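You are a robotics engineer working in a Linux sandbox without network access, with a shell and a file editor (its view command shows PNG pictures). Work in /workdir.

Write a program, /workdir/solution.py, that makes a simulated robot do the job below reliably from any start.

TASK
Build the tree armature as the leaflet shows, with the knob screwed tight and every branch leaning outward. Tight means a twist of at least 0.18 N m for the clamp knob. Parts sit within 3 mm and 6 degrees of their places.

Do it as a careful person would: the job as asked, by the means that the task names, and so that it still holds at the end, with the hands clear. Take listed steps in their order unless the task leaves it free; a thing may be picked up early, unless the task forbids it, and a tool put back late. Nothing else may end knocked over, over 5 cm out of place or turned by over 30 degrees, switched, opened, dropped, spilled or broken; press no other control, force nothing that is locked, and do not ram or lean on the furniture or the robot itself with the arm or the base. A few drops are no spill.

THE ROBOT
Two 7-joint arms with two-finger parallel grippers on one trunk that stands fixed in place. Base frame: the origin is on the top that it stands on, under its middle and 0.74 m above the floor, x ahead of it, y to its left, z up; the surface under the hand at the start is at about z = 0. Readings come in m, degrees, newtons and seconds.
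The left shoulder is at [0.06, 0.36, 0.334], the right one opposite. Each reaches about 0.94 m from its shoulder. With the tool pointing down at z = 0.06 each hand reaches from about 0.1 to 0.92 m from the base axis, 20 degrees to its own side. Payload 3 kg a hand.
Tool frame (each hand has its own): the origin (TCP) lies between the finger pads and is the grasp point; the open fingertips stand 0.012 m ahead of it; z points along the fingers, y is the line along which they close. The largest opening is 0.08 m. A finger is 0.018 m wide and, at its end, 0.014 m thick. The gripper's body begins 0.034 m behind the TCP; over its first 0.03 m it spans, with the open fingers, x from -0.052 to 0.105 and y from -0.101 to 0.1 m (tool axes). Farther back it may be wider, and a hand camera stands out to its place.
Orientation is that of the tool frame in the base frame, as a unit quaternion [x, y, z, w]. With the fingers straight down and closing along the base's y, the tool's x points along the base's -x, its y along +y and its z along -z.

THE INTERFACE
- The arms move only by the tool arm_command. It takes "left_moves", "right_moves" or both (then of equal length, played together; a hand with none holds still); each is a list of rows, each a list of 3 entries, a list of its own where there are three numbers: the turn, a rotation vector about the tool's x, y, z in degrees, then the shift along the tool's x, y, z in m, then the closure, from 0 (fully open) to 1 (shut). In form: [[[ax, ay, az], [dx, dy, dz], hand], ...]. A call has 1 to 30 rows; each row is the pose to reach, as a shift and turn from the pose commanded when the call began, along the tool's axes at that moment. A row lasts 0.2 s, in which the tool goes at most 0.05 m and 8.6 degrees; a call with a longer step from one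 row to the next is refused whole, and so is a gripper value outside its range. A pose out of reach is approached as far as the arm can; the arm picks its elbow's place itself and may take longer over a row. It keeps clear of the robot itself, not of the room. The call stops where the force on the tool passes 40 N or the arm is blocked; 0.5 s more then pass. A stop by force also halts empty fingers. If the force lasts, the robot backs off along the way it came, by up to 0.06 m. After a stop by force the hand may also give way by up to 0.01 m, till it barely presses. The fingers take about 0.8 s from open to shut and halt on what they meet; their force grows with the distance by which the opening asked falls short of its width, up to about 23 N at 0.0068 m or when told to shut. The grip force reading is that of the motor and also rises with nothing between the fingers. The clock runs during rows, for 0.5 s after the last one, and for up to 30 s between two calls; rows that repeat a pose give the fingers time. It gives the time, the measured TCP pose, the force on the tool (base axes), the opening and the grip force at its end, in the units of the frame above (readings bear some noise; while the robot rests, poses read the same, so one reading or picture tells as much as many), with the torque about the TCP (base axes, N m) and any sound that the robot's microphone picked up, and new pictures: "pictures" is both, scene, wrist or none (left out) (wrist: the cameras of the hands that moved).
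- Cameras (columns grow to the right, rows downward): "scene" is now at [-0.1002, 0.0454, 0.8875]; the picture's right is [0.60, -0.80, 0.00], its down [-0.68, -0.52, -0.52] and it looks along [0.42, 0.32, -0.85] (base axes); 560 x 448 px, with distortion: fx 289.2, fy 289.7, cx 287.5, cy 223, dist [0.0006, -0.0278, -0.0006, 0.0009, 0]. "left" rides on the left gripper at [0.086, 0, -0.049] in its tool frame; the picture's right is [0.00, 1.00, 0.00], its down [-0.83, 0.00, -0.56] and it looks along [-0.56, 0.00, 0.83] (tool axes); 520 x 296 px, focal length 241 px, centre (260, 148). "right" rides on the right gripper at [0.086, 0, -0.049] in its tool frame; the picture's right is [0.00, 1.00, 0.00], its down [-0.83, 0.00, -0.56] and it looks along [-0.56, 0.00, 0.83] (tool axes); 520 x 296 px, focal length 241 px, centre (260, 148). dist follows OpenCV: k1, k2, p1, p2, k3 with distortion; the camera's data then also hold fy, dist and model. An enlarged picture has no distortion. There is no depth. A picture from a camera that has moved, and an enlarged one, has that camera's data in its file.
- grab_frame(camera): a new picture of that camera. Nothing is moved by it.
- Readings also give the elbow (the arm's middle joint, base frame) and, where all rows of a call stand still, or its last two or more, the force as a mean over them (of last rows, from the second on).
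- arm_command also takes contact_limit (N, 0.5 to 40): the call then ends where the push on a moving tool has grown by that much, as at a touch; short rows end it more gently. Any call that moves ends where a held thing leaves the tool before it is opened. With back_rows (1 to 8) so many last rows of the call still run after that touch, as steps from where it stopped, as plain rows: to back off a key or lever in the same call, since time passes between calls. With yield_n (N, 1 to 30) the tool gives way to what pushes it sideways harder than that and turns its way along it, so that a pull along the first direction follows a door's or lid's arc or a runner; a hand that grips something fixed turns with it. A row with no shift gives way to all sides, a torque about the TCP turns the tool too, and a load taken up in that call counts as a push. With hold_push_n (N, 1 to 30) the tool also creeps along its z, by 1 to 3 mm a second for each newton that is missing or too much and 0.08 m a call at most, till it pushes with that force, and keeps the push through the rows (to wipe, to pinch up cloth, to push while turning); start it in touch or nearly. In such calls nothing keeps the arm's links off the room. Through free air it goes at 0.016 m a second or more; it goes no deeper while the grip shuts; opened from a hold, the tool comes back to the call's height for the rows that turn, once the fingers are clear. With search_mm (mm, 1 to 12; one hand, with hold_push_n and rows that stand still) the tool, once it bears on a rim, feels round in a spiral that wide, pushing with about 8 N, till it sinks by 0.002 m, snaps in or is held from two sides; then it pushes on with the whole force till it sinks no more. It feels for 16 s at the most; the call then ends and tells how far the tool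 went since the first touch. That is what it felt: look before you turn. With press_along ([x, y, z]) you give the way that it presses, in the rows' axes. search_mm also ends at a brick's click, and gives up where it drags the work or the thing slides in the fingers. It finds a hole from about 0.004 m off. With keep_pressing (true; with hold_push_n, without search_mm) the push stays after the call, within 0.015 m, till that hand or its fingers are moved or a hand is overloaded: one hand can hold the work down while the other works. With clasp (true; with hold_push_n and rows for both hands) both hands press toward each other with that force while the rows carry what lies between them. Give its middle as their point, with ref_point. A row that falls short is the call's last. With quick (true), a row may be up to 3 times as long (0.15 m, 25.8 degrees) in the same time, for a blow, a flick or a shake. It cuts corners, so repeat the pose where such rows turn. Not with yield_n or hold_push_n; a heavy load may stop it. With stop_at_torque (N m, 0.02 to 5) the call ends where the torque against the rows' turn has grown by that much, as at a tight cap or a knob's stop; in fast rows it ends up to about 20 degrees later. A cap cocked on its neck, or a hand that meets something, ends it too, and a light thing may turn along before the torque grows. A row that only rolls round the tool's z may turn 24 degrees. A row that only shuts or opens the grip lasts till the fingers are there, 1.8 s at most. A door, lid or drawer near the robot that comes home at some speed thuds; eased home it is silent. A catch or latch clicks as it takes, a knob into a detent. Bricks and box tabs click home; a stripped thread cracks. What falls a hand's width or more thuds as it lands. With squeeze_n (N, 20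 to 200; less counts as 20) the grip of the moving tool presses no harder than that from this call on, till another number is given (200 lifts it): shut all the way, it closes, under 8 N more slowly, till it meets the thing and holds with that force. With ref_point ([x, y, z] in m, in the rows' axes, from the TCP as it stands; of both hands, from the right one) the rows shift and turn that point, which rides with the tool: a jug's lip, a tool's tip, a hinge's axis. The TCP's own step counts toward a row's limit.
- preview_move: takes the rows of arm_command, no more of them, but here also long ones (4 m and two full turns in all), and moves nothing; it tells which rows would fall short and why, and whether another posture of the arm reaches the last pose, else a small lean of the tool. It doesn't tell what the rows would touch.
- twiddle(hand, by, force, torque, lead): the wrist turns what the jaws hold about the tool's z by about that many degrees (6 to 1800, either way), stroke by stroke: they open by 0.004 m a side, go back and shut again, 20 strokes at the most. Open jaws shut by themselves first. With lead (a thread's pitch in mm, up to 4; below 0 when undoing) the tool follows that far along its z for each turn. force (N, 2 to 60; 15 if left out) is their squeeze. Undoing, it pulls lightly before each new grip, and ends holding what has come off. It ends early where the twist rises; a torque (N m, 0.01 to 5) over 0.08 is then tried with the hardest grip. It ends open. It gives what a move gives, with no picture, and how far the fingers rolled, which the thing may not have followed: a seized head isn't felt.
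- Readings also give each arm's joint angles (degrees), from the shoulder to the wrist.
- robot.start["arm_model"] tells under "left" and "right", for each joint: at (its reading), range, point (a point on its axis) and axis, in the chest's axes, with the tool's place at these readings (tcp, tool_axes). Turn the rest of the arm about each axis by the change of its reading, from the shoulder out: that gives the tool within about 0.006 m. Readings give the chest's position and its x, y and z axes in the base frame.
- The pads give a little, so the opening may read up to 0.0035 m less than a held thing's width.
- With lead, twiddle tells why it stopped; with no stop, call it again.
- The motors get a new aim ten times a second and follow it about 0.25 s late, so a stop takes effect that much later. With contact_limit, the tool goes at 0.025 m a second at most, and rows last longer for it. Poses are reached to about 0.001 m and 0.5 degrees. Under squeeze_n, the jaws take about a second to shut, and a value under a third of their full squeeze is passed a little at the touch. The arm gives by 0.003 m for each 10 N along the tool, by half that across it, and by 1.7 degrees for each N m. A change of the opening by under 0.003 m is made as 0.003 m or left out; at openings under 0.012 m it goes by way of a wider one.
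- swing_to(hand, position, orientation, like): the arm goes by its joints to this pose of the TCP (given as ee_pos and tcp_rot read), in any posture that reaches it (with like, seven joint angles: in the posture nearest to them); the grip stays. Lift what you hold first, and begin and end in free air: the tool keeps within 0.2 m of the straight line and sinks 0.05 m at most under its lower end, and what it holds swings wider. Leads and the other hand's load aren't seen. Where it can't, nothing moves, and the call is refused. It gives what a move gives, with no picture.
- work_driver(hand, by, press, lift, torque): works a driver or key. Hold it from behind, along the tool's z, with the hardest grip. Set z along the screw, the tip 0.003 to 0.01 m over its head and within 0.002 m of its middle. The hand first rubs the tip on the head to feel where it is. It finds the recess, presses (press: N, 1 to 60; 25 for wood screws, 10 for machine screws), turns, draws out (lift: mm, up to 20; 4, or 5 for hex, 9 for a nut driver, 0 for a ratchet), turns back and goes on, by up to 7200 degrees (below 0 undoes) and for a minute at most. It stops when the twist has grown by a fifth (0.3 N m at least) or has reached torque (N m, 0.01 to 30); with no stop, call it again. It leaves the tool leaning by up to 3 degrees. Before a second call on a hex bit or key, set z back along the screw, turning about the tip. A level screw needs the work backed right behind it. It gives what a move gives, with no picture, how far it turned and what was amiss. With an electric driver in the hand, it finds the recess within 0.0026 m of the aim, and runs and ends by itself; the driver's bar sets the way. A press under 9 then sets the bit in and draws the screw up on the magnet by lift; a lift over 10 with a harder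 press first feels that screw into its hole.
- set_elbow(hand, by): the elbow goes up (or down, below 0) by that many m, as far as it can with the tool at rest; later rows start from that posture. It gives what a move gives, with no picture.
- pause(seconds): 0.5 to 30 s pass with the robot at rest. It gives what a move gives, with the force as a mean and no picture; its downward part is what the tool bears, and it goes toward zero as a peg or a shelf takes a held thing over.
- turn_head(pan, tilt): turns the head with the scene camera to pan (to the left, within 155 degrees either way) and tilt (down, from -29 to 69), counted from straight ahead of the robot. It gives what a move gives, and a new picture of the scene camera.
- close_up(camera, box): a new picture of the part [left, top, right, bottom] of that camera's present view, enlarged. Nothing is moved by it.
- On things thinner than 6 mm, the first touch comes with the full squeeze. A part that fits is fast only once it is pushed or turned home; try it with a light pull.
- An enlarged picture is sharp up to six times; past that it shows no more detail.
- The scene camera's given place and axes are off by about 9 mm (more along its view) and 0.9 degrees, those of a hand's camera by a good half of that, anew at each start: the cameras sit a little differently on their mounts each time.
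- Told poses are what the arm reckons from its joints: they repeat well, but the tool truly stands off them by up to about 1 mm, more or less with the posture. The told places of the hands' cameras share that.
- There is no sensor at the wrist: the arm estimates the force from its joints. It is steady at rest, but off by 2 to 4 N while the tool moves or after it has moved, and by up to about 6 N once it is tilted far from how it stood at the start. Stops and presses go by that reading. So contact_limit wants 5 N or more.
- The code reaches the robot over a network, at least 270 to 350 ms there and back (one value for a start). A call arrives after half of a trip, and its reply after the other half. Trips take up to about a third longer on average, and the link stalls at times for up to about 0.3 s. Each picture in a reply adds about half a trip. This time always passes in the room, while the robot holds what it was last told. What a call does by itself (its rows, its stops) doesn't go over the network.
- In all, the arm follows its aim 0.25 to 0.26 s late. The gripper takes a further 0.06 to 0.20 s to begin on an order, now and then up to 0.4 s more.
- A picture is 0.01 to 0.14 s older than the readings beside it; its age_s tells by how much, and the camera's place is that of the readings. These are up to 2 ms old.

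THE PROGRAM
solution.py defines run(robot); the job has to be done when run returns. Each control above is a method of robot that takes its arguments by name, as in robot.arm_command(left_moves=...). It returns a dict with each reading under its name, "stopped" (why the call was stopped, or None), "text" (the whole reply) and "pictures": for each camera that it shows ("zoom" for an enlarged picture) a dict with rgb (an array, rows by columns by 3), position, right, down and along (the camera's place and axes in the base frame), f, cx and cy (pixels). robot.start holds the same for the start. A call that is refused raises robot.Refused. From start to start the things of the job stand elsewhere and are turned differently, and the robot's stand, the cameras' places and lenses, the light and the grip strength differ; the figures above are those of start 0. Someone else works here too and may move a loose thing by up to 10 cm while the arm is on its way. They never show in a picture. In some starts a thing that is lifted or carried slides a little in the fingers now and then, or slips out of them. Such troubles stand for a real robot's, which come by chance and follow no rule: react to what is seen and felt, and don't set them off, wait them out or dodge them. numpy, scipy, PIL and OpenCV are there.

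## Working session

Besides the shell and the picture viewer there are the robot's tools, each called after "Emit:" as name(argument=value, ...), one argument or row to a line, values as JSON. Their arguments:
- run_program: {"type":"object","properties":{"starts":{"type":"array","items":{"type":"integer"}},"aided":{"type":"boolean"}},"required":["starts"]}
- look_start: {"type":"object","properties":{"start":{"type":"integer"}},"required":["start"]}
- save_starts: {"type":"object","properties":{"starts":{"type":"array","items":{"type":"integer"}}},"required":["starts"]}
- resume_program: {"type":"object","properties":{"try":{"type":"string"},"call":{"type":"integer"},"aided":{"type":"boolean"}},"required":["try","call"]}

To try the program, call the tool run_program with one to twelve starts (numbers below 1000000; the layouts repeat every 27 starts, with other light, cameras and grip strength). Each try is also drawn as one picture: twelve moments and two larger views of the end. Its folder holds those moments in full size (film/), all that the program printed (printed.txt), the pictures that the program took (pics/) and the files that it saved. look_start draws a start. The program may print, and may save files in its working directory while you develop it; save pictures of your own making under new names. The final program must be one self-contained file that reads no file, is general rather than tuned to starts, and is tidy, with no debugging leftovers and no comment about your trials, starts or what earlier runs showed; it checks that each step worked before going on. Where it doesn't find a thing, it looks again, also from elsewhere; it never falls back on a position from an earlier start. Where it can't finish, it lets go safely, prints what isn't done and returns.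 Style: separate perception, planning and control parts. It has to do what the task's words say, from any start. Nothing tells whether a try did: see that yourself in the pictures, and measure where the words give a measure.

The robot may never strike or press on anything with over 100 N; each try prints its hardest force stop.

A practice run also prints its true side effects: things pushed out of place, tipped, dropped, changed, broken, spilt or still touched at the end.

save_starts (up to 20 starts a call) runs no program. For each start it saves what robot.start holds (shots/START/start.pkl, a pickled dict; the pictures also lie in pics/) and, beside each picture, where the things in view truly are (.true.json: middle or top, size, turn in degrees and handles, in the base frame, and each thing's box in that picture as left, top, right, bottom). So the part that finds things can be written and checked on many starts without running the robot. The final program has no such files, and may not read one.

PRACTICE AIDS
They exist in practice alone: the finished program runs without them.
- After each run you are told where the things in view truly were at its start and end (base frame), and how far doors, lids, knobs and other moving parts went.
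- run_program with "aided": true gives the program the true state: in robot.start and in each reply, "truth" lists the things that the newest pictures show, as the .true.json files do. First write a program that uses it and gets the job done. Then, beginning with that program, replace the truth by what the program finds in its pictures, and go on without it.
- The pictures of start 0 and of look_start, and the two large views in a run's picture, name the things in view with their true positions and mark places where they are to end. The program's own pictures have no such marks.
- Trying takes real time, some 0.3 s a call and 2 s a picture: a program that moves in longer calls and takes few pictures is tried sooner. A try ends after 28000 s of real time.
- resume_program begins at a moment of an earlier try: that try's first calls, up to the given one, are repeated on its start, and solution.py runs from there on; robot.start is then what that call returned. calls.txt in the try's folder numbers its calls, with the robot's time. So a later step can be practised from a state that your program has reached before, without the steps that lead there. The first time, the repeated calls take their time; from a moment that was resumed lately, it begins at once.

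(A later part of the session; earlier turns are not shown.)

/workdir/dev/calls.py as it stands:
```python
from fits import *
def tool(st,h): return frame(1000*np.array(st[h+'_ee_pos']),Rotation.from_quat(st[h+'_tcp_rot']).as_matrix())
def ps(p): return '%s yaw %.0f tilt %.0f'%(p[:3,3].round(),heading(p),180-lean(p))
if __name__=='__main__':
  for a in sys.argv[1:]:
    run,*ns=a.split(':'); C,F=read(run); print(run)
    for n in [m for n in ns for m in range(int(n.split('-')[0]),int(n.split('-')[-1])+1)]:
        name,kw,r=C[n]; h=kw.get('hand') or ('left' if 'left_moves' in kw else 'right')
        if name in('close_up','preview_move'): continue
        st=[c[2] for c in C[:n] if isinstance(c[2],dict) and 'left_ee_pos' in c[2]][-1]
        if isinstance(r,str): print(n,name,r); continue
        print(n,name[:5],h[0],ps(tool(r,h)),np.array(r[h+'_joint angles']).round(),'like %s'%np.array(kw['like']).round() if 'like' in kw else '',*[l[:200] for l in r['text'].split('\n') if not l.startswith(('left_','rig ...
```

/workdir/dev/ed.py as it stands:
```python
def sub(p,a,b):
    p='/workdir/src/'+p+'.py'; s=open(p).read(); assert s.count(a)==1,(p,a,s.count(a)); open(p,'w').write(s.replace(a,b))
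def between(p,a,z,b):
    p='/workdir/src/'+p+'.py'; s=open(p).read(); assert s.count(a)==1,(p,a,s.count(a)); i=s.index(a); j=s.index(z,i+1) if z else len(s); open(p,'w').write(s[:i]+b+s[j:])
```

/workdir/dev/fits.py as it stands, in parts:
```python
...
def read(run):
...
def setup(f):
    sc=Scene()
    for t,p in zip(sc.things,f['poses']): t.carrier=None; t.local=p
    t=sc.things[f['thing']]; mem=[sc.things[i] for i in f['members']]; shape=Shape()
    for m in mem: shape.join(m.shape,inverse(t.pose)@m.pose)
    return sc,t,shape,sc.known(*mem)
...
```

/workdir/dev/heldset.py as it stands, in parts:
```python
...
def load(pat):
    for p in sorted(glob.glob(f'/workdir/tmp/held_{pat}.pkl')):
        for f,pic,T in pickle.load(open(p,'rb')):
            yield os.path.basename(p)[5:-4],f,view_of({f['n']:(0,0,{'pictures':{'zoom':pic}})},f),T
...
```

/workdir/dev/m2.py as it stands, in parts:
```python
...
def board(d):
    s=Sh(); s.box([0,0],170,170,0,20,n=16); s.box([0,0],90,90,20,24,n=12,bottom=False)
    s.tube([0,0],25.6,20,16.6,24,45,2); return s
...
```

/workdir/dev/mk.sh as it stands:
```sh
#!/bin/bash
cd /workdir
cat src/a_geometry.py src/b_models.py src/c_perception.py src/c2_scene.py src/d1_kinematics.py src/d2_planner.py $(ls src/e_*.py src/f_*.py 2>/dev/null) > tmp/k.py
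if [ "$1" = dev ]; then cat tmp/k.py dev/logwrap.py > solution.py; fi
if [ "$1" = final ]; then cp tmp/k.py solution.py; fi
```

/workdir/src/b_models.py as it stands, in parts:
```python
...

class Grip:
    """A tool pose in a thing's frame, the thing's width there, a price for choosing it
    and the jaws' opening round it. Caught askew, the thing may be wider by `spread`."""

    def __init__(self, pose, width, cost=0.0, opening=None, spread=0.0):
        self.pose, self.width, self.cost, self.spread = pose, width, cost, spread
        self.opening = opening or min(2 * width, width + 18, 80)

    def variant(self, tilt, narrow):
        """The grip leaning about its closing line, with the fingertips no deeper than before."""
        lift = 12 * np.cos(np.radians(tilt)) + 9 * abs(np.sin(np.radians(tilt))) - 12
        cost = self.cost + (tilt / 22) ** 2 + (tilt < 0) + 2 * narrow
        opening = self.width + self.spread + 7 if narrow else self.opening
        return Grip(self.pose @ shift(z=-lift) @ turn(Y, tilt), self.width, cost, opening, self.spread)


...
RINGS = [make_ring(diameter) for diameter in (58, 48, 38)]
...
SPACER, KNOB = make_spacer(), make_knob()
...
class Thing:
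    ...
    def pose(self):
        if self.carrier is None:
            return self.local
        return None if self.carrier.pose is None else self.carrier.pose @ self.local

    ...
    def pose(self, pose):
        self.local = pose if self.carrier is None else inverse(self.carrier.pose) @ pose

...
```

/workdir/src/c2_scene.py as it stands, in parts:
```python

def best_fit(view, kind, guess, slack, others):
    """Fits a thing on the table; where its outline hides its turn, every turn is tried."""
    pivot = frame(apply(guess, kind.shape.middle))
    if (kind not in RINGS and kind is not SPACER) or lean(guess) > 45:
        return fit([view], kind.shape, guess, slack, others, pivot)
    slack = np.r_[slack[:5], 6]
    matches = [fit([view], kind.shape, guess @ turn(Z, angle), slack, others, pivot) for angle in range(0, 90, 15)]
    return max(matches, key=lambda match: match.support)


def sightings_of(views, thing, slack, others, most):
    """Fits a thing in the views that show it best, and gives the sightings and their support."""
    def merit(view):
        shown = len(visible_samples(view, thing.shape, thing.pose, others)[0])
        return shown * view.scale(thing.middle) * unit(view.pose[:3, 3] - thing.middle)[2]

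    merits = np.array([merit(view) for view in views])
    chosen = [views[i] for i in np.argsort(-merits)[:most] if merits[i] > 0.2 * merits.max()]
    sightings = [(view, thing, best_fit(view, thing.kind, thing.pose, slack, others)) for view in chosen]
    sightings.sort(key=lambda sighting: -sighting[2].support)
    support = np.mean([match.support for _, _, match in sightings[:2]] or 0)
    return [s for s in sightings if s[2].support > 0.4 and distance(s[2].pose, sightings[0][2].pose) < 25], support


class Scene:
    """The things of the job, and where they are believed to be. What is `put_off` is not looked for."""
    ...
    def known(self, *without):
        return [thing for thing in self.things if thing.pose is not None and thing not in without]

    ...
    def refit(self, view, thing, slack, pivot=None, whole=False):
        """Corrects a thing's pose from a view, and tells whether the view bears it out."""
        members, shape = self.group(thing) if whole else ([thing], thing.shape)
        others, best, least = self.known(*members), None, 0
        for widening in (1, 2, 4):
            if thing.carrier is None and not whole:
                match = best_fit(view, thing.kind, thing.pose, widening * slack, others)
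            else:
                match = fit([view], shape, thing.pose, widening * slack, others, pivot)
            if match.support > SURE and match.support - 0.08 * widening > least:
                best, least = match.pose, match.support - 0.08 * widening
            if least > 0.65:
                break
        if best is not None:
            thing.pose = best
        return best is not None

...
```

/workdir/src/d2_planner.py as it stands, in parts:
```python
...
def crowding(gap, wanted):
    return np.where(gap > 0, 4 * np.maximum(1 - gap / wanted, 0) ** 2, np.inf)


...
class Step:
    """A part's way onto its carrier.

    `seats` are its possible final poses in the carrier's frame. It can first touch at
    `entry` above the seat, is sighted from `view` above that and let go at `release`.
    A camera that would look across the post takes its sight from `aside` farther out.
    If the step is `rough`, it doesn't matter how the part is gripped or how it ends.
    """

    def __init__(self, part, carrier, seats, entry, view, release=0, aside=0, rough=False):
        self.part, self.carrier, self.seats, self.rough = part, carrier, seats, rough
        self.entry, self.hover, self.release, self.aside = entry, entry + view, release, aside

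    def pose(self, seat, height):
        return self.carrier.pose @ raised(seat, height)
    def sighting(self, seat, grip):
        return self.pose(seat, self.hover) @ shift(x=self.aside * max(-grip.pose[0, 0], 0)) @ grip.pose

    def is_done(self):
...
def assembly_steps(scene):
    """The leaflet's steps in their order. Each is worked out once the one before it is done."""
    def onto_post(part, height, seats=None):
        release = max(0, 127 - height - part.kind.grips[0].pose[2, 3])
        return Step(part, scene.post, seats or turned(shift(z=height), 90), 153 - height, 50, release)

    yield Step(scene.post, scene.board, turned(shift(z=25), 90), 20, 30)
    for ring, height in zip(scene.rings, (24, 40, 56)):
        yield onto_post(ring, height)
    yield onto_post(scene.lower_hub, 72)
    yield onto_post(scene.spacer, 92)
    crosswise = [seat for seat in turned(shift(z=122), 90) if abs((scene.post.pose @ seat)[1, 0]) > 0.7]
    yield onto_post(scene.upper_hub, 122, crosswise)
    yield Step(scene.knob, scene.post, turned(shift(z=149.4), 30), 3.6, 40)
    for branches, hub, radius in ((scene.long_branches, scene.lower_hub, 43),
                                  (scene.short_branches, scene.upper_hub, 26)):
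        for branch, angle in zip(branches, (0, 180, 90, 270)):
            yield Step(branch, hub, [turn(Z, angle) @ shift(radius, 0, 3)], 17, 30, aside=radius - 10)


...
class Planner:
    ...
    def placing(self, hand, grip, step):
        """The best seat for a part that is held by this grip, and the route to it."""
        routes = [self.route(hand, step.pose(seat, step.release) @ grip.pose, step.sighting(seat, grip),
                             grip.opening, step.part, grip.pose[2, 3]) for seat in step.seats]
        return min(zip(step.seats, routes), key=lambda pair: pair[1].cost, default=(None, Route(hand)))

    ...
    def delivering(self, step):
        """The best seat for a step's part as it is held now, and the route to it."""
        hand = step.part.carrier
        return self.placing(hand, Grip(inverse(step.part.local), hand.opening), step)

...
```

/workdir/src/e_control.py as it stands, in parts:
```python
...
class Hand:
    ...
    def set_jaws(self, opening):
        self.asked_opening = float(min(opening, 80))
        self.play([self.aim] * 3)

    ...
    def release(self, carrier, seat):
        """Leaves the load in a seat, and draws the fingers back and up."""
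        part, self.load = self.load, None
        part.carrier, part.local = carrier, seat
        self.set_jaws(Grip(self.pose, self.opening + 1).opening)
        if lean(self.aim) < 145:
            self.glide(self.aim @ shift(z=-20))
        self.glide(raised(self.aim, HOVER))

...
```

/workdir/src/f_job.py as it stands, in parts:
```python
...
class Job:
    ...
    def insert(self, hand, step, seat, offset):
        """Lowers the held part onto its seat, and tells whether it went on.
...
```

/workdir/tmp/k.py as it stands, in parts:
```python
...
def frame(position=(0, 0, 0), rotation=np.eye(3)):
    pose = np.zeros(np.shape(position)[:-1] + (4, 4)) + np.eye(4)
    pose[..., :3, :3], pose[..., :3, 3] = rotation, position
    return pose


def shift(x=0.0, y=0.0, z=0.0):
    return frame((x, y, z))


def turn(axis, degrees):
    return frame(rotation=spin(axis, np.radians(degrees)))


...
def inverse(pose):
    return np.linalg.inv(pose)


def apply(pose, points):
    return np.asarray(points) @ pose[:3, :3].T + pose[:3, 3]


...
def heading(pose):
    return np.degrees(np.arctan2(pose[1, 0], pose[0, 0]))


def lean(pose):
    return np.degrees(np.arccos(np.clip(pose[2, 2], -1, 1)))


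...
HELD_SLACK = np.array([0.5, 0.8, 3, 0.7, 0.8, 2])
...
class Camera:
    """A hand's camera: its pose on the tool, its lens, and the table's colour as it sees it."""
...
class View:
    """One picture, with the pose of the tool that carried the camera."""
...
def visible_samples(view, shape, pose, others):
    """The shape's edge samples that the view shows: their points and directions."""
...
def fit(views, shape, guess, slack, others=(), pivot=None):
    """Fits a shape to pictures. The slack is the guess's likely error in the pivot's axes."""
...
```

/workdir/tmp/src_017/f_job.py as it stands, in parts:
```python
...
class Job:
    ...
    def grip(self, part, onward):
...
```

```bash
cd /workdir; sed -n 1,215p src/c_perception.py
```

```text
# ---------------------------------------------------------------- perception

ON_TABLE = np.array([1, 1, 0, 0, 0, 1.0])
STANDING_SLACK = np.array([3, 3, 1, 0.1, 0.1, 3])
FALLEN_SLACK = np.array([8, 8, 12, 16, 16, 10.0])
SEATED_SLACK = np.array([0.7, 0.7, 0.8, 1.5, 1.5, 2.5])
POST_SLACK = np.array([0.4, 0.4, 0.4, 1.2, 1.2, 1.2])
HELD_SLACK = np.array([0.5, 0.8, 3, 0.7, 0.8, 2])
SURE = 0.55
EDGE_NORMALS = circle(2, 16)[:8].astype(np.float32)
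MAP_CELL = 3
MAP_X, MAP_Y = np.meshgrid(np.arange(0, 750, MAP_CELL), np.arange(-300, 870, MAP_CELL))


def edge_maps(image):
    """Edge strength from 0 to 1, in one map for each of eight directions of the normal."""
    dx, dy = (cv2.Sobel(image, cv2.CV_32F, i, 1 - i, scale=1 / 8) for i in (1, 0))
    xx, xy, yy = (cv2.GaussianBlur(p.sum(2), (0, 0), 1) for p in (dx * dx, dx * dy, dy * dy))
    angles = np.arange(8, dtype=np.float32)[:, None, None] * np.pi / 4
    across = np.sqrt(np.maximum((xx - yy) * np.cos(angles) + 2 * xy * np.sin(angles), 0))
    return across / (across + 0.04 + 0.3 * np.sqrt(xx + yy))


def shifted(picture, offset):
    return cv2.warpAffine(picture, np.c_[np.eye(2), offset], picture.shape[1::-1])


def thin_edge_maps(image, grain):
    """Like edge_maps, but only one pixel wide, and with faint edges counting almost in full."""
    gradient = np.stack([cv2.Sobel(image, cv2.CV_32F, i, 1 - i, scale=1 / 8) for i in (1, 0)], -1)
    maps = []
    for normal in EDGE_NORMALS:
        along = normal[::-1] * np.float32((-1, 1))
        slope = sum(shifted(gradient @ normal, step * along) for step in (-1.5, 0, 1.5)) / 3
        slope = np.linalg.norm(slope, axis=2)
        height = np.maximum(slope - grain - 0.7 * np.linalg.norm(gradient @ along, axis=2), 0)
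        crest = slope >= np.maximum(shifted(slope, normal), shifted(slope, -normal))
        maps.append(crest * height / (height + 0.03))
    return np.array(maps, np.float32)


def edge_channel(normals):
    return np.round(np.arctan2(normals[..., 1], normals[..., 0]) / np.pi * 8).astype(int) % 8


class Camera:
    """A hand's camera: its pose on the tool, its lens, and the table's colour as it sees it."""

    def __init__(self, picture, tool):
        axes = Rotation.from_matrix(np.c_[picture['right'], picture['down'], picture['along']]).as_matrix()
        self.mount = inverse(tool) @ frame(1000 * np.array(picture['position']), axes)
        self.f, self.centre = picture['f'], np.array([picture['cx'], picture['cy']])
        self.size = np.array(picture['rgb'].shape[1::-1])
        self.white = None

    def box(self, tool, points):
        """The part of the picture to enlarge so that it shows the points, or all of it."""
        middle, half = self.size / 2, self.size / 2
        if points is not None:
            local = apply(inverse(tool @ self.mount), points)
            pixels = np.clip(local[:, :2] / np.maximum(local[:, 2:], 1) * self.f + self.centre, 0, self.size)
            half = half * np.clip(((np.ptp(pixels, axis=0) + 30) / self.size).max(), 0.3, 1)
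            middle = np.clip((pixels.min(0) + pixels.max(0)) / 2, half, self.size - half)
        return [int(round(value)) for value in (*(middle - half), *(middle + half))]


class View:
    """One picture, with the pose of the tool that carried the camera."""

    def __init__(self, picture, camera, tool, opening):
        self.camera, self.tool = camera, tool
        self.f, self.centre = picture['f'], np.array([picture['cx'], picture['cy']]) - 0.5
        self.image = cv2.GaussianBlur(np.log(picture['rgb'].astype(np.float32) + 10), (0, 0), 0.8)
        self.size = np.array(self.image.shape[1::-1])
        self.fingers = Thing('fingers', Kind(make_fingers(opening)), None, tool)
        self.grain = np.median(np.linalg.norm(np.diff(self.image, axis=1), axis=2))
        self.edges = edge_maps(self.image)

    @property
    def pose(self):
        return self.tool @ self.camera.mount

    def thin_edges(self):
        return thin_edge_maps(self.image, self.grain)

    def project(self, points):
        local = apply(inverse(self.pose), points)
        return local[..., :2] / np.maximum(local[..., 2:], 1) * self.f + self.centre

    def covers(self, pixels, border=3):
        return ((pixels > border) & (pixels < self.size - 1 - border)).all(-1)

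    def scale(self, point):
        """Pixels per mm at a point."""
        return self.f / max(apply(inverse(self.pose), point)[2], 30)

    def colour(self, name):
        """Where the picture shows a colour, judged against the table."""
        red, green, blue = np.moveaxis(self.image - self.camera.white, 2, 0)
        warm, yellow = red - green, green - blue
        if name == 'dark':
            around = cv2.morphologyEx(green, cv2.MORPH_CLOSE, np.ones((51, 51)))
            return (green < around - 0.5) & (green < -0.55) & (np.abs(warm) < 0.12) & (yellow < 0.1)
        return {'green': warm < -0.15,
                'grey': (np.abs(warm) < 0.1) & (np.abs(yellow) < 0.12),
                'yellow': (yellow > 0.42) & (warm > 0),
                'brown': (warm > 0.13) & (yellow > 0.13) & (yellow < 2.2 * warm),
                'wood': (warm > 0.02) & (yellow > 0.09) & (yellow > 1.55 * warm) & (yellow < 0.5)}[name]

    def clear(self, things=(), height=0):
        """Where neither the fingers nor these things hide what lies at a height."""
        mask = np.ones(self.size[::-1], np.uint8)
        for thing in [self.fingers, *things]:
            for solid in thing.shape.solids:
                corners = apply(thing.pose, solid)
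                if corners[:, 2].max() > height - 3:
                    pixels = self.project(np.maximum(corners, (-np.inf, -np.inf, height)))
                    hull = cv2.convexHull(np.clip(pixels, -3000, 3000).round().astype(np.int32))
                    cv2.fillConvexPoly(mask, hull, 0)
                    cv2.polylines(mask, [hull], True, 0, 24 if thing is self.fingers else 3)
        return mask

    def sample(self, picture, points):
        """A picture's values at a grid of points in the room."""
        return cv2.remap(picture.astype(np.float32), self.project(points).astype(np.float32), None, cv2.INTER_LINEAR)

    def weight(self, points, things):
        """How well the view shows a level grid of points: the steeper the better."""
        steep = unit(self.pose[:3, 3] - points)[..., 2] ** 3
        return steep * self.sample(self.clear(things, points[0, 0, 2]), points)


def table_colour(views):
    return np.median(np.vstack([view.image[view.clear() > 0] for view in views]), axis=0)


def visible_samples(view, shape, pose, others):
    """The shape's edge samples that the view shows: their points and directions."""
    eye = view.pose[:3, 3]
    points, directions, _, _, probes = np.moveaxis(shape.samples, 1, 0)
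    seen = shape.shown_to(apply(inverse(pose), eye)) & view.covers(view.project(apply(pose, points)))
    sight = apply(pose, shape.middle) - eye
    for thing in [view.fingers, *others]:
        nearest = eye + sight * np.clip((thing.middle - eye) @ sight / (sight @ sight), 0, 1)
        if np.linalg.norm(thing.middle - nearest) < thing.shape.radius + shape.radius:
            back = inverse(thing.pose)
            seen[seen] = ~thing.shape.hides(apply(back @ pose, probes[seen]), apply(back, eye))
    return points[seen], directions[seen]


def linearise(view, pose, samples, pivot):
    """Pixels and edge normals of samples, and how the pixels move with a nudge of the pivot."""
    points, directions = apply(pose, samples[0]), samples[1] @ pose[:3, :3].T
    pixels = view.project(points)
    normals = unit(view.project(points + 0.1 * directions) - pixels)[:, ::-1] * (1, -1)
    axes, arms = pivot[:3, :3].T, points - pivot[:3, 3]
    moves = [*axes, *(np.radians(np.cross(axis, arms)) for axis in axes)]
    return pixels, normals, np.stack([(view.project(points + 0.01 * m) - pixels) / 0.01 for m in moves], -1)


def nearest_edges(view, pixels, normals, spread, length):
    """Offset (pixels) and strength of the likeliest edge of that length along each normal."""
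    offsets = np.arange(-np.ceil(2.5 * spread) - 2, np.ceil(2.5 * spread) + 2.1, 0.5)
    profile = 0
    for side in np.linspace(-length / 2, length / 2, 5):
        at = (pixels + side * normals[:, ::-1] * (1, -1))[:, None] + offsets[:, None] * normals[:, None]
        profile = profile + cv2.remap(view.image, at.astype(np.float32), None, cv2.INTER_CUBIC,
                                      borderMode=cv2.BORDER_REPLICATE) / 5
    slope, offsets = np.linalg.norm(profile[:, 2:] - profile[:, :-2], axis=2), offsets[2:-2]
    before, here, after = slope[:, :-2], slope[:, 1:-1], slope[:, 2:]
    height = np.maximum(here - view.grain, 0)
    strength = ((here >= before) & (here > after)) * height / (height + 0.04)
    best = np.arange(len(pixels)), (strength * np.exp(-0.5 * (offsets / spread) ** 2)).argmax(1)
    fine = 0.25 * (before - after)[best] / np.minimum((before - 2 * here + after)[best], -1e-9)
    return offsets[best[1]] + np.clip(fine, -0.3, 0.3), strength[best]


def edge_equations(view, pose, samples, pivot, spread):
    """Weighted linear equations for the nudge that lays the samples on the picture's edges."""
    pixels, normals, motion = linearise(view, pose, samples, pivot)
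    scale = view.scale(apply(pose, samples[0].mean(0)))
    spread *= max(1, 0.25 * scale)
    offsets, strength = nearest_edges(view, pixels, normals, spread, max(4, 1.8 * scale))
    weight = strength / (1 + (offsets / spread) ** 2) / np.hypot(spread, 0.2 * scale)
    support = np.clip(4 * strength - 0.4, 0, 1) * (np.abs(offsets) < 0.8 + 0.15 * scale)
    return np.einsum('ni,nij->nj', normals, motion) * weight[:, None], offsets * weight, support


def coarse_search(view, pose, samples, pivot, slack):
    """The nudge, within the slack, that lays the most samples on edges of their direction."""
    every = 1 + len(samples[0]) // 160
    pixels, normals, motion = linearise(view, pose, (samples[0][::every], samples[1][::every]), pivot)
    _, sizes, ways = np.linalg.svd((motion * slack).reshape(-1, 6) / np.sqrt(len(pixels)), full_matrices=False)
    cell = max(1.5, np.prod(5 * np.maximum(sizes[:3], 1)) ** (1 / 3) / 19)
    ticks = [np.arange(-int(2.5 * s / cell), int(2.5 * s / cell) + 1) * cell / max(s, 1e-6) for s in sizes[:3]]
    grid = np.stack(np.meshgrid(*ticks), -1).reshape(-1, 3)
    grid = grid[(grid ** 2).sum(1) < 7.5]
    steps = grid @ ways[:3] * slack
    moved = (pixels + (steps @ motion.reshape(-1, 6).T).reshape(len(steps), -1, 2)).round().astype(int)
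    moved = np.clip(moved, 0, view.size - 1)
    maps = view.edges
    if cell > 2:
        maps = np.array([cv2.GaussianBlur(m, (0, 0), 0.4 * cell) for m in maps])
    scores = maps[edge_channel(normals), moved[..., 1], moved[..., 0]].mean(1) * (1 - 0.015 * (grid ** 2).sum(1))
    return steps[scores.argmax()], cell


class Match:
    """A fitted pose, the share of its edge samples that the picture bears out, and their number."""

    def __init__(self, pose, support=0.0, count=0):
        self.pose, self.support, self.count = pose, support, count
```

```bash
cd /workdir/dev; cat > /tmp/vis.py <<'E'
import sys; sys.path.insert(0,'/workdir/dev')
from calls import *
C,F=read('021_start86'); s=C[0][2]; p=dict(s['pictures']['left']); p['rgb']=cv2.imdecode(p['rgb'],1); cam=Camera(p,tool(s,'left'))
V=View(p,cam,np.eye(4),9)
sc=Scene(); sc.board.local=np.eye(4); sc.things=[t for t in sc.things if t not in (sc.holder,sc.leaflet)]
for t in sc.things[1:]: t.carrier=None; t.local=None
steps=[]
for st in assembly_steps(sc):
    seat=st.seats[0] if st.part is not sc.knob else shift(z=142)
    if st.part in sc.branches and st.part not in sc.long_branches[1::2]+sc.short_branches[1:]:
        print(st.part.name,'seat',heading(st.pose(seat,0)).round())
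        for g0 in st.part.kind.grips[:2]:
            for tilt in (0,15,30,-15):
                g=g0.variant(tilt,False); out=[]
                for off in ((0,0,0),(16,0,0),(0,35,0),(0,45,0),(-15,40,0),(-25,45,0),(-25,45,15),(15,40,0)):
                    st.part.local=st.pose(seat,st.hover)@shift(*off); T=st.part.local@g.pose
                    V.tool=T; V.fingers.local=T
                    pts=apply(st.carrier.pose,visible_samples(V,st.carrier.shape,st.carrier.pose,sc.known(st.carrier))[0])
                    near=(np.abs(pts-st.pose(seat,17)[:3,3]).max(1)<10).sum()
                    out.append('%3d/%2d'%(len(pts),near))
                print('  behind' if g0.pose[0,0]<0 else '  front ','%3d'%tilt,*out)
    st.part.local=st.pose(seat,0)
E
python /tmp/vis.py
```

```text
long branch seat 0.0
  front    0 306/58 274/54 305/61 300/61 317/61 330/61 331/61 273/61
  front   15 193/58 118/43 226/61 232/61 277/61 310/61 324/61 197/61
  front   30  51/ 0  13/ 0 163/47 194/57 202/61 212/61 210/61  96/30
  front  -15 306/58 301/58 329/61 329/61 346/61 342/61 339/61 310/61
  behind   0  68/50  73/61  95/64  96/64 118/64 176/64 165/64  85/64
  behind  15 187/43 210/55 221/64 219/64 180/64 219/64 226/64 223/61
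  behind  30 216/22 255/58 311/58 320/58 316/64 309/64 307/64 301/61
  behind -15  23/23   0/ 0  35/30  35/30  81/64  69/59  78/62   0/ 0
long branch seat 90.0
  front    0 277/58 253/54 280/61 282/61 297/61 315/61 318/61 256/61
  front   15 171/58 106/43 201/61 199/61 239/61 260/61 272/61 176/61
  front   30  41/ 0  13/ 0 131/47 148/57 155/61 159/61 172/61  93/30
  front  -15 278/58 273/58 305/61 313/61 323/61 328/61 324/61 292/61
  behind   0   4/ 4  31/31  58/37  64/41  87/31 154/34 141/31  62/46
  behind  15 187/15 172/46 210/43 198/47 167/39 176/38 187/37 205/55
  behind  30 191/22 244/58 280/58 281/58 266/51 256/45 262/45 296/61
  behind -15   0/ 0   0/ 0  22/17  28/23  49/33  56/36  51/33   0/ 0
short branch seat 90.0
  front    0 109/58 102/54 141/61 153/61 153/61 162/61 168/61 143/61
  front   15 107/58  85/43 133/61 136/61 145/61 172/61 174/61 125/61
  front   30  90/54  30/16  97/56 103/59 126/61 143/61 148/61  61/34
  front  -15 110/58 111/58 138/61 151/61 148/61 153/61 156/61 145/61
  behind   0 132/31  90/37 179/36 188/39 173/31 172/28 173/31 140/44
  behind  15 116/35 122/46 176/46 180/48 187/41 184/39 185/41 178/54
  behind  30 128/39 138/58 186/54 188/55 180/50 190/45 195/50 182/60
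  behind -15  61/19  26/26  99/27 108/32 143/21 159/16 160/22  66/38
```

```bash
cd /workdir/dev; python - <<'E'
from ed import *
sub('d2_planner',"    A camera that would look across the post takes its sight from `aside` farther out.\n","    A camera that would look down across the post takes its sight from a place `aside`.\n")
sub('d2_planner',"release=0, aside=0, rough=False):","release=0, aside=(0, 0), rough=False):")
sub('d2_planner',"        return self.pose(seat, self.hover) @ shift(x=self.aside * max(-grip.pose[0, 0], 0)) @ grip.pose\n",
"        across = lean(grip.pose) > 145 and grip.pose[0, 0] < 0\n        return self.pose(seat, self.hover) @ shift(*self.aside if across else ()) @ grip.pose\n")
sub('d2_planner',"17, 30, aside=radius - 10)","17, 30, aside=(-15, 40))")
E
./mk.sh; cat heldset.py t_held.py; ls ../tmp/held* | head -3
```

```text
from fits import *
import pickle
def build(pat):
    for run in sorted(glob.glob('/workdir/runs/'+pat)):
        name=os.path.basename(run); C,F=read(name); out=[]; seen={}
        for f in F:
            if f['n']>0 and f['held']:
                seen[f['thing']]=seen.get(f['thing'],0)+1
                if seen[f['thing']]>3: continue
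                nm=NAMES[f['thing']]; T=[t for t in C[f['n']][2].get('truth') or [] if all(w in t['name'] for w in nm.split())]
                T=min(T,key=lambda t:np.linalg.norm(1000*np.array(t['centre'])-f['tool'][:3,3]),default=None)
                out.append((f,C[f['n']][2]['pictures']['zoom'],T))
        pickle.dump(out,open(f'/workdir/tmp/held_{name}.pkl','wb'))
def load(pat):
    for p in sorted(glob.glob(f'/workdir/tmp/held_{pat}.pkl')):
        for f,pic,T in pickle.load(open(p,'rb')):
            yield os.path.basename(p)[5:-4],f,view_of({f['n']:(0,0,{'pictures':{'zoom':pic}})},f),T
if __name__=='__main__': build(sys.argv[1])
from heldset import *
for name,f,v,T in load(sys.argv[1]):
    sc,t,shape,others=setup(f); t0=time.time(); tool=f['tool']; g=t.pose
    c=T and 1000*np.array(T['centre'])
    def err(m): return np.linalg.norm(apply(m.pose,shape.middle)-c) if T else -1
    m0=fit([v],shape,g,HELD_SLACK,others,tool)
    ms=[fit([v],shape,tool@shift(z=z)@turn(Y,a)@inverse(tool)@g,np.array([2,.8,4,.7,3,2]),others,tool) for z in (0,10,20,30) for a in (-10,0,10)]
    m=max(ms,key=lambda m:(m.support-0.45)*m.count)
    d=difference(tool,m.pose@inverse(m0.pose)@tool)
    if np.abs(d).max()>2.5 or err(m0)>4: print(name,f['n'],t.name,'tight %.2f/%d e%.1f'%(m0.support,m0.count,err(m0)),'wide %.2f/%d e%.1f'%(m.support,m.count,err(m)),d,'%.1fs'%(time.time()-t0))
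../tmp/held.pkl
../tmp/held_019_start0.pkl
../tmp/held_019_start1.pkl
```

```bash
cd /workdir/dev; python heldset.py '021_start*'; cat > /tmp/ring.py <<'E'
import sys; sys.path.insert(0,'/workdir/dev')
from heldset import *
E=[]
for name,f,v,T in load('0*'):
    sc,t,shape,others=setup(f); tool=f['tool']; g=t.pose
    if t.kind not in RINGS or not T: continue
    err=lambda m:(heading(m.pose)-T['yaw']+45)%90-45
    m0=fit([v],shape,g,HELD_SLACK,others,tool)
    ms=[fit([v],shape,g@turn(Z,a),HELD_SLACK,others,tool) for a in (-18,-12,-6,6,12,18)]
    m1=max(ms,key=lambda m:m.support)
    ms=[fit([v],shape,g@turn(Z,a),np.r_[HELD_SLACK[:5],6],others,tool) for a in range(0,90,15)]
    m2=max(ms,key=lambda m:m.support)
    E.append((err(m0),err(m1 if m1.support>m0.support+.03 else m0),err(m2)))
    if np.abs(E[-1]).max()>2.5: print(name,f['n'],t.name,*['%.2f %.1f |'%(m.support,err(m)) for m in (m0,m1,m2)])
print(len(E),np.percentile(np.abs(E),[50,90,99,100],axis=0))
E
python /tmp/ring.py
```

```text
019_start6 122 large ring 0.90 0.7 | 0.94 2.7 | 0.94 1.4 |
021_start87 210 small ring 0.76 10.8 | 0.94 0.7 | 0.95 0.0 |
021_start87 220 small ring 0.80 11.2 | 0.91 0.8 | 0.93 0.1 |
021_start87 230 small ring 0.77 10.3 | 0.95 1.5 | 0.92 0.4 |
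65 [[ 0.3  0.3  0.3]
 [ 0.7  0.7  1.2]
 [11.   2.4  1.6]
 [11.2  2.7  1.8]]
```

```bash
cd /workdir/dev; sed -i 's/t.kind not in RINGS/t.kind is not SPACER/' /tmp/ring.py; python /tmp/ring.py; python - <<'E'
from ed import *
between('c2_scene','def best_fit(','def sightings_of(','''def best_fit(view, kind, guess, slack, others, pivot=None):
    """Fits a loose thing; where its outline hides its turn, every turn is tried."""
    pivot = frame(apply(guess, kind.shape.middle)) if pivot is None else pivot
    if (kind not in RINGS and kind is not SPACER) or lean(guess) > 45:
        return fit([view], kind.shape, guess, slack, others, pivot)
    slack = np.r_[slack[:5], 6]
    matches = [fit([view], kind.shape, guess @ turn(Z, angle), slack, others, pivot) for angle in range(0, 90, 15)]
    return max(matches, key=lambda match: match.support)


''')
sub('c2_scene','''            if thing.carrier is None and not whole:
                match = best_fit(view, thing.kind, thing.pose, widening * slack, others)
''','''            if thing is thing.root and not whole:
                match = best_fit(view, thing.kind, thing.pose, widening * slack, others, pivot)
''')
E
./mk.sh; grep -v "glide err" ../runs/021_start87/trace.txt | awk '($1>=105 && $1<=145)' | cut -c1-170;  grep -v "glide err" ../runs/021_start87/trace.txt | grep -n "NOWAY\|no way\|preview\|REFUSED" | cut -c1-260 | head -30
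```

```text
23 [[0.2 0.2 0.2]
 [0.4 0.4 0.6]
 [0.7 0.7 1.4]
 [0.7 0.7 1.5]]
108 202s FIND [] missing ['post']
113 212s RECOVER post 3 [317.  560.9  12.1] lean 93 ['0.85/492 [317. 561.  12.]', '0.85/492 [317. 561.  11.]', '0.85/533 [317. 561.  11.]', '0.85/492 [317. 561.  11.]'] 5
113 212s FIND [] missing []
113 212s FIND [] missing []
119 241s   fit  post 0.90/123 [-0.4 -0.1 -0.7  0.1 -0.   0. ] at [299.3 485.7  15.7] 
119 241s   verified post True [317.5 559.7  11.7] lean 93
121 255s   feel err [0.3 0.5 0.2 0.1 0.1 0. ] at [323.9 587.8  20. ] F [-0.7  0.9  1.7] w 31.9 
121 255s REACH post left tilt 18 yaw -104 cost 2.9 [-39.5  18.3  -1.9 151.9  24.7  26.9  11.2]
122 257s   grip at [323.9 587.8  20.1] F [-0.6  1.1  1.7] w 15.8 20.9
129 270s   fit held post 0.90/75 [-0.2  0.   1.3 -0.2 -0.4  0.3] at [383.1 135.3  76. ] 
131 275s   feel err [-19.   -0.5  -4.8  -0.2   0.    0. ] at [385.8 148.  146.9] F [-0.6  3.1  1.4] w 15.8 stopped in row 9 (left hand): the force on the tool changed 
132 276s INSERT post False ((0, 0),) tilt 75 [ 0.3 -0.6 49.6  0.  -0.   0.2]
136 278s   fit held post 0.95/75 [-0.1  0.1  1.   0.2  0.2 -0.3] at [383.4 137.6  76.7] 
138 284s   feel err [-1.5  0.  -0.4  0.5 -0.5 -0.3] at [386.4 149.3 128.9] F [-1.1  2.1  5.2] w 15.8 stopped in row 12 (left hand): the force on the tool changed
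138 284s INSERT post True ((0, 0),) tilt 75 [ 1.  -0.8 -2.4 -0.4 -0.5 -0.4]
143 289s   fit  post 0.85/35 [-0.1 -1.2 -0.9  0.3  2.3  1.8] at [382.6 138.6  25.6] 
143 289s MOUNTED post wall 630
270:581 1310s NOWAY left inf [381.5 181.4 211.8]
271:581 1310s NOWAY left inf [381.5 181.4 211.8]
272:581 1310s NOWAY left inf [381.5 181.4 211.8]
273:581 1310s NOWAY left inf [381.5 181.4 211.8]
274:581 1310s TROUBLE mount there is no way for the short branch to its place
281:598 1346s NOWAY left inf [381.7 181.4 211.4]
282:598 1346s NOWAY left inf [381.7 181.4 211.4]
283:598 1346s NOWAY left inf [381.7 181.4 211.4]
284:598 1346s NOWAY left inf [381.7 181.4 211.4]
285:598 1346s TROUBLE mount there is no way for the short branch to its place
292:615 1381s NOWAY left inf [381.1 181.9 211.3]
293:615 1381s NOWAY left inf [381.1 181.9 211.3]
294:615 1381s NOWAY left inf [381.1 181.9 211.3]
295:615 1381s NOWAY left inf [381.1 181.9 211.3]
296:615 1381s TROUBLE mount there is no way for the short branch to its place
303:634 1418s REFUSED swing_to it found no way there; nothing moved
```

```bash
cd /workdir/dev; grep -v "glide err" ../runs/021_start87/trace.txt | awk '($1>=555 && $1<=660)' | grep -v NOWAY | cut -c1-200; python fits.py 021_start87:129/post:136/post
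```

```text
560 1250s   fit  short branch 0.79/143 [ 0.3  0.1 -0.6  0.   0.2  0. ] at [507.  450.6   4.6] 
560 1250s   verified short branch True [467.8 460.5   4.5] lean 90
562 1265s   feel err [ 0.1 -0.2 -0.4  0.   0.1 -0. ] at [485.  464.6  18.4] F [0.1 0.5 1.4] w 18.0 
562 1265s REACH short branch left tilt 15 yaw -32 cost 3.9 [-37.7  27.8  28.2 145.6  57.1  -2.4  77.2]
563 1267s   grip at [485.  464.6  18.5] F [0.2 0.7 1.5] w 8.5 20.6
569 1284s   feel err [ 0.   0.2 -1.7  0.2 -0.1 -0. ] at [265.2 628.9  18.1] F [0.5 1.1 1.9] w 8.5 stopped in row 18 (left hand): the force on the tool changed
571 1288s SET DOWN short branch [280.  620.    4.5]
571 1288s MADE ROOM short branch
577 1299s   fit  short branch 0.87/62 [-0.9 -0.7 -0.  -0.   1.4  0. ] at [258.5 654.5   3.8] 
579 1307s   feel err [-0.1 -0.4 -0.1 -0.1 -0.1  0.1] at [287.9 598.7  16.1] F [ 0.7 -0.1  2.1] w 19.5 
579 1307s REACH short branch left tilt 45 yaw 144 cost 1.2 [-31.2  23.1  -0.3 148.6 -60.2  48.4 -10.4]
580 1308s   grip at [287.8 598.6  16.1] F [ 0.7 -0.1  2.1] w 8.9 21.1
581 1310s TROUBLE mount there is no way for the short branch to its place
587 1325s   feel err [ 1.  -0.3 -1.   0.  -0.   0. ] at [302.  627.6  16.2] F [-3.1  1.5  7.8] w 8.9 
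590 1330s SET DOWN short branch [280.  620.    4.5]
594 1335s   fit  short branch 0.94/62 [-3.4 -1.1  1.1 -0.   2.4  0. ] at [247.7 595.5   3.4] 
596 1342s   feel err [-0.  -0.3  0.3 -0.  -0.1  0.1] at [301.9 627.   15.5] F [-1.   0.9  2.7] w 16.8 
596 1342s REACH short branch left tilt 45 yaw -123 cost 0.6 [-37.1  32.7 -11.9 128.4  12.2  65.2  -3.2]
597 1344s   grip at [301.9 627.   15.6] F [-1.   0.9  3. ] w 9.0 20.7
598 1346s TROUBLE mount there is no way for the short branch to its place
604 1360s   feel err [ 0.7 -0.3 -1.  -0.1  0.1 -0. ] at [301.3 628.6  15.9] F [-2.2  1.9  6.8] w 9.0 
607 1365s SET DOWN short branch [280.  620.    4.5]
611 1370s   fit  short branch 0.92/62 [-2.3  0.1  0.7 -0.   1.5  0. ] at [248.1 595.1   4.6] 
613 1377s   feel err [ 0.4 -0.  -0.3  0.1 -0.  -0.2] at [301.3 628.2  17.5] F [-0.8  0.7  4.3] w 16.9 
613 1377s REACH short branch left tilt 45 yaw -122 cost 0.5 [-56.5  31.8   5.6 128.7   2.8  64.4   5.5]
614 1379s   grip at [301.3 628.2  17.5] F [-0.8  0.6  4.3] w 8.9 21.4
615 1381s TROUBLE mount there is no way for the short branch to its place
621 1395s   feel err [ 0.6  0.2 -2.   0.  -0.   0. ] at [300.9 630.3  17.2] F [-1.8  2.2  3.1] w 8.9 stopped in row 18 (left hand): the force on the tool changed
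624 1400s SET DOWN short branch [280.  620.    4.5]
628 1404s   fit  short branch 0.92/62 [-1.3 -0.9  1.3 -0.   1.8  0. ] at [249.  595.4   3.6] 
630 1412s   feel err [ 0.1  0.   0.1 -0.1  0.1  0.1] at [301.1 630.1  16. ] F [-1.2  0.7  3.3] w 19.8 
630 1412s REACH short branch left tilt 45 yaw -120 cost 0.6 [-52.2  32.    1.1 128.3   6.1  64.5   3.8]
631 1414s   grip at [301.1 630.1  16.1] F [-1.   0.8  3.5] w 8.9 21.1
634 1418s REFUSED swing_to it found no way there; nothing moved
635 1420s   swing [ 70.5 -52.6 -29.5 157.6 125.8 -19.2 -95. ] [-50.3, -1.8, -1.4, 122.0, 5.8, 104.6, 7.3]
646 1433s   fit  post 0.70/455 [ 0.8 -0.3 -0.3  0.2  0.2  0.8] at [380.9 139.3  25. ] 
646 1433s   fit  two-way hub 0.93/152 [-0.2  0.   0.   0.5  0.7  0.1] at [381.2 138.4 146.8] 
647 1433s   fit held short branch 0.76/46 [ 0.2 -0.3  0.5  0.1  0.3 -1.7] at [390.6 169.4 197.6] 
649 1440s   feel err [-2.8 -2.1 -1.3  0.3 -0.1 -0. ] at [381.1 181.5 210.4] F [-0.8  2.1  0.8] w 8.9 stopped in row 12 (left hand): the force on the tool changed
649 1440s INSERT short branch True ((0, 0),) tilt 57 [-0.1 -1.2 -0.3 -0.2  0.2 -0. ]
654 1445s   fit  post 0.60/378 [ 0.9 -1.2  0.7  1.  -0.9  0.4] at [379.7 138.3  25.7] 
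654 1445s   fit  short branch 0.88/82 [ 0.4 -0.2  0.4  0.9  0.4  1.2] at [385.2 165.4 150.3] 
654 1445s MOUNTED short branch wall 4124
660 1457s   fit  holder 0.93/201 [ 0.6 -0.4  0.3 -0.   0.1 -0.1] at [417.6 560.2   0.3] 
```

```bash
cd /workdir/dev; python - <<'E'
from ed import *
sub('b_models','class Grip:','''def opening_for(width):
    return min(2 * width, width + 18, 80)


class Grip:''')
sub('b_models',"self.opening = opening or min(2 * width, width + 18, 80)","self.opening = opening or opening_for(width)")
sub('e_control',"self.set_jaws(Grip(self.pose, self.opening + 1).opening)","self.set_jaws(opening_for(self.opening + 1))")
sub('d2_planner',"                             grip.opening, step.part, grip.pose[2, 3]) for seat in step.seats]","                             opening_for(grip.width), step.part, grip.pose[2, 3]) for seat in step.seats]")
sub('d2_planner',"Grip(inverse(step.part.local), hand.opening), step)","Grip(inverse(step.part.local), hand.load_width), step)")
sub('d2_planner',"    return np.where(gap > 0, 4 * np.maximum(1 - gap / wanted, 0) ** 2, np.inf)",
'''    """The price of a gap that is smaller than wanted. It rises steeply where the oversize balls touch."""
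    return np.where(gap > -2, 4 * np.maximum(1 - gap / wanted, 0) ** 2 + 5 * np.maximum(1 - gap, 0) ** 2, np.inf)''')
E
./mk.sh; cat t_mock.py; cat t_lie.py; grep -v "glide err" ../runs/021_start94/trace.txt | sed -n '/INJECTED DROP (.short/,$p' | grep -v "FIND\|swing\|elbow" | cut -c1-200 | head -40
```

```text
from plot import *
import k,draw
class Fake:
    class Refused(Exception): pass
    def __init__(s,st): s.start=dict(st); s.st=dict(st); s.n=0
    def put(s,h,p):
        s.st=dict(s.st); s.st[h+'_ee_pos']=list(p[:3,3]/1000); s.st[h+'_tcp_rot']=list(Rotation.from_matrix(p[:3,:3]).as_quat()); s.st['stopped']=None
    def arm_command(s,**kw):
        for h in('left','right'):
            if h+'_moves' in kw:
                r=kw[h+'_moves']; assert len(r)<=30 or print('rows',len(r)) is None
                s.put(h,tool(s.st,h)@nudge(np.r_[1000*np.array(r[-1][1]),r[-1][0]])); s.st[h+'_grip_width']=max(0.08*(1-r[-1][2]),s.w/1000 if r[-1][2]==1 else 0)
        return s.st
    def swing_to(s,hand,position,orientation,like):
        s.put(hand,frame(1000*np.array(position),Rotation.from_quat(orientation).as_matrix())); s.st[hand+'_joint angles']=like; s.sw=max(getattr(s,'sw',0),abs(like[2])); return s.st
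    def preview_move(s,**kw): return dict(text="")
    def set_elbow(s,**kw): return s.st
    def twiddle(s,**kw): return dict(s.st,stopped='torque asked')
ims=[]
for s in sys.argv[1:]:
    t0=time.time(); st,sc=scene_of(s); st['pictures']=pickle.load(open('/workdir/shots/3/start.pkl','rb'))['pictures']
    F=Fake(st); F.w=0; job=Job(F); job.scene.__dict__.update(sc.__dict__); job.survey=job.planner.fence_in
    k.Hand.look=lambda s,p=None:1; k.Scene.refit=lambda *a,**kw:True; k.Scene.shows=lambda *a:True
    out=[]; pl=job.planner
    def reach(part,*a,_f=job.reach,**kw):
        r=_f(part,*a,**kw); F.w=r.grip.width; out.append(" %s:%s%.0f%s/%.1f"%(part.name[:3],r.hand.side[0],180-lean(r.goal),"b" if r.grip.pose[0,0]<0 and "branch" in part.name else "",r.cost)); return r
    def fetch(step,_f=job.fetch):
        h,seat=_f(step); out.append('>%.1f'%pl.placing(h,Grip(inverse(step.part.local),h.opening),step)[1].cost)
        if step.part.kind is POST: ims.append(plot(job.scene,txt=str(int(s)%27)))
        return h,seat
    job.reach=reach; job.fetch=fetch
    try: job.build()
    except Trouble as e: out.append(' FAIL %s'%e)
    print(int(s)%27,job.scene.board.pose[:2,3],''.join(out),'%.0fs swivel %.0f'%(time.time()-t0,F.sw),flush=True)
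draw.grid(ims,5)
from recset import *
from t_plan import tool
import k,time,pickle
class Lk:
    def __init__(s,st): s.reading=st
for n in sys.argv[1:]:
    sc,part,V,close,c,T=load(n); run=n.rsplit('_',1)[0]
    st=pickle.load(open(f'/workdir/runs/{run}/log.pkl','rb'))[2]
    st['pictures']=pickle.load(open('/workdir/shots/3/start.pkl','rb'))['pictures']
    hands=[Hand(Lk(st),h) for h in ('left','right')]
    t0=time.time(); sc.recover(V[:5],part,0.4)
    if part.pose is None: print(n,'not found'); continue
    pl=Planner(sc,hands); pl.fence_in()
    steps=[]
    g=assembly_steps(sc)
    for s in g:
        if s.part is part: break
    t1=time.time(); r=pl.picking(part,pl.carrying(s)); t2=time.time()
    print(n,part.name,part.middle,c,'lean %.0f'%lean(part.pose),'rec %.0fs pick %.0fs'%(t1-t0,t2-t1),r and '%s tilt %.0f cost %.1f + %.1f + %.1f'%(r.hand.side,180-lean(r.goal),r.grip.cost,r.cost,pl.placing(r.hand,r.grip,s)[1].cost),flush=True)
    if r is None:
        r=pl.picking(part); print('  any pick',r and (r.hand.side,r.cost,r.grip.cost,180-lean(r.goal)))
        x=pl.relaying(part,pl.carrying(s)); print('  relay',x and x.seats[0][:3,3],'%.0fs'%(time.time()-t2),flush=True)
        if not x:
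            t2=time.time(); x=pl.freeing(part); r=x and pl.picking(part,pl.carrying(x),rough=True); print('  free',r and (r.hand.side,r.cost,r.grip.cost,180-lean(r.goal),r.goal[:3,3],pl.placing(r.hand,r.grip,x)[0][:3,3]),'%.0fs'%(time.time()-t2))
        if not x: x=pl.clearing(part); print('  clear',x and x.part.name)
484 1055s INJECTED DROP ('short branch', 'side') [410.3 488.7 121.2]
487 1060s TROUBLE order the short branch has slipped out of the left hand
504 1086s RECOVER short branch 3 [434.2 473.6  17.8] lean 53 ['0.86/304 [434. 474.  18.]', '0.86/304 [434. 473.  18.]', '0.85/303 [436. 473.  17.]', '0.85/303 [436. 473.  17.]'] 15s
510 1114s   fit  short branch 0.90/143 [-0.3  0.1  0.   0.3  0.1  0.7] at [398.2 482.   28.9] 
510 1114s   verified short branch True [436.  473.5  17.7] lean 88
512 1126s   feel err [-0.   5.3 -8.7 -0.2 -0.5 -0.7] at [465.5 472.5  26.1] F [-1.7 -2.3  0.6] w 21.1 stopped in row 17 (left hand): the arm was blocked (forearm 
512 1126s TROUBLE reach the fingers did not get round the short branch
528 1152s RECOVER short branch 3 [434.3 473.9  17.4] lean 53 ['0.88/304 [436. 474.  17.]', '0.88/304 [437. 474.  17.]', '0.88/304 [436. 473.  17.]', '0.87/304 [436. 473.  17.]'] 20s
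534 1186s   fit  short branch 0.94/111 [-0.5  0.7  0.3  0.6  0.3  0.3] at [471.2 464.9   4.7] 
534 1186s   verified short branch True [433.9 473.5  17.6] lean 54
536 1199s   feel err [ 11.8  -0.3 -45.3   0.    0.    0.1] at [441.5 473.3  86.9] F [ 1.2 -2.3  3. ] w 21.1 stopped in row 9 (left hand): the force on the tool changed 
536 1199s TROUBLE reach the fingers did not get round the short branch
552 1223s RECOVER short branch 3 [436.9 473.1  19.1] lean 91 ['0.86/302 [437. 473.  19.]', '0.86/301 [437. 473.  19.]', '0.86/304 [435. 474.  20.]', '0.86/303 [437. 473.  19.]'] 32s
558 1262s   fit  short branch 0.93/143 [-0.7  0.  -0.4  0.1  0.   0.3] at [399.  481.6  33.8] 
558 1262s   verified short branch True [436.3 473.4  20.7] lean 91
564 1281s   fit  short branch 0.96/115 [-0.1  0.3  0.   0.5 -0.2  0.7] at [399.6 481.7  32.9] 
564 1281s   verified short branch True [436.9 473.4  20. ] lean 91
566 1295s   feel err [-0.1  0.1  0.3  0.2 -0.1  0.1] at [462.5 468.   19.5] F [-1.6 -2.1  4. ] w 21.1 
566 1295s REACH short branch left tilt 30 yaw 165 cost 1.3 [-11.2  28.4   0.  131.2 -16.4  49.2 -11.9]
567 1297s   grip at [462.5 468.   19.5] F [-1.5 -2.1  4. ] w 8.6 33.9
573 1313s   feel err [ 1.5 -0.3 -4.   0.   0.1  0.2] at [415.4  18.   19.5] F [-1.9 -1.4  3.7] w 8.6 stopped in row 18 (left hand): the force on the tool changed
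575 1316s Traceback (most recent call last):
  File "solution.py", line 2105, in run
    try: _run(_L)
         ~~~~^^^^
  File "solution.py", line 1994, in run
    phase()
    ~~~~~^^
  File "solution.py", line 1964, in build
    self.attempt(self.mount, step)
    ~~~~~~~~~~~~^^^^^^^^^^^^^^^^^^
  File "solution.py", line 1718, in attempt
    return action(*arguments)
  File "solution.py", line 2029, in g
    try: r = f(*a, **k)
             ~^^^^^^^^^
  File "solution.py", line 1916, in mount
    hand, seat = self.fetch(step)
                 ~~~~~~~~~~^^^^^^
  File "solution.py", line 1833, in fetch
```

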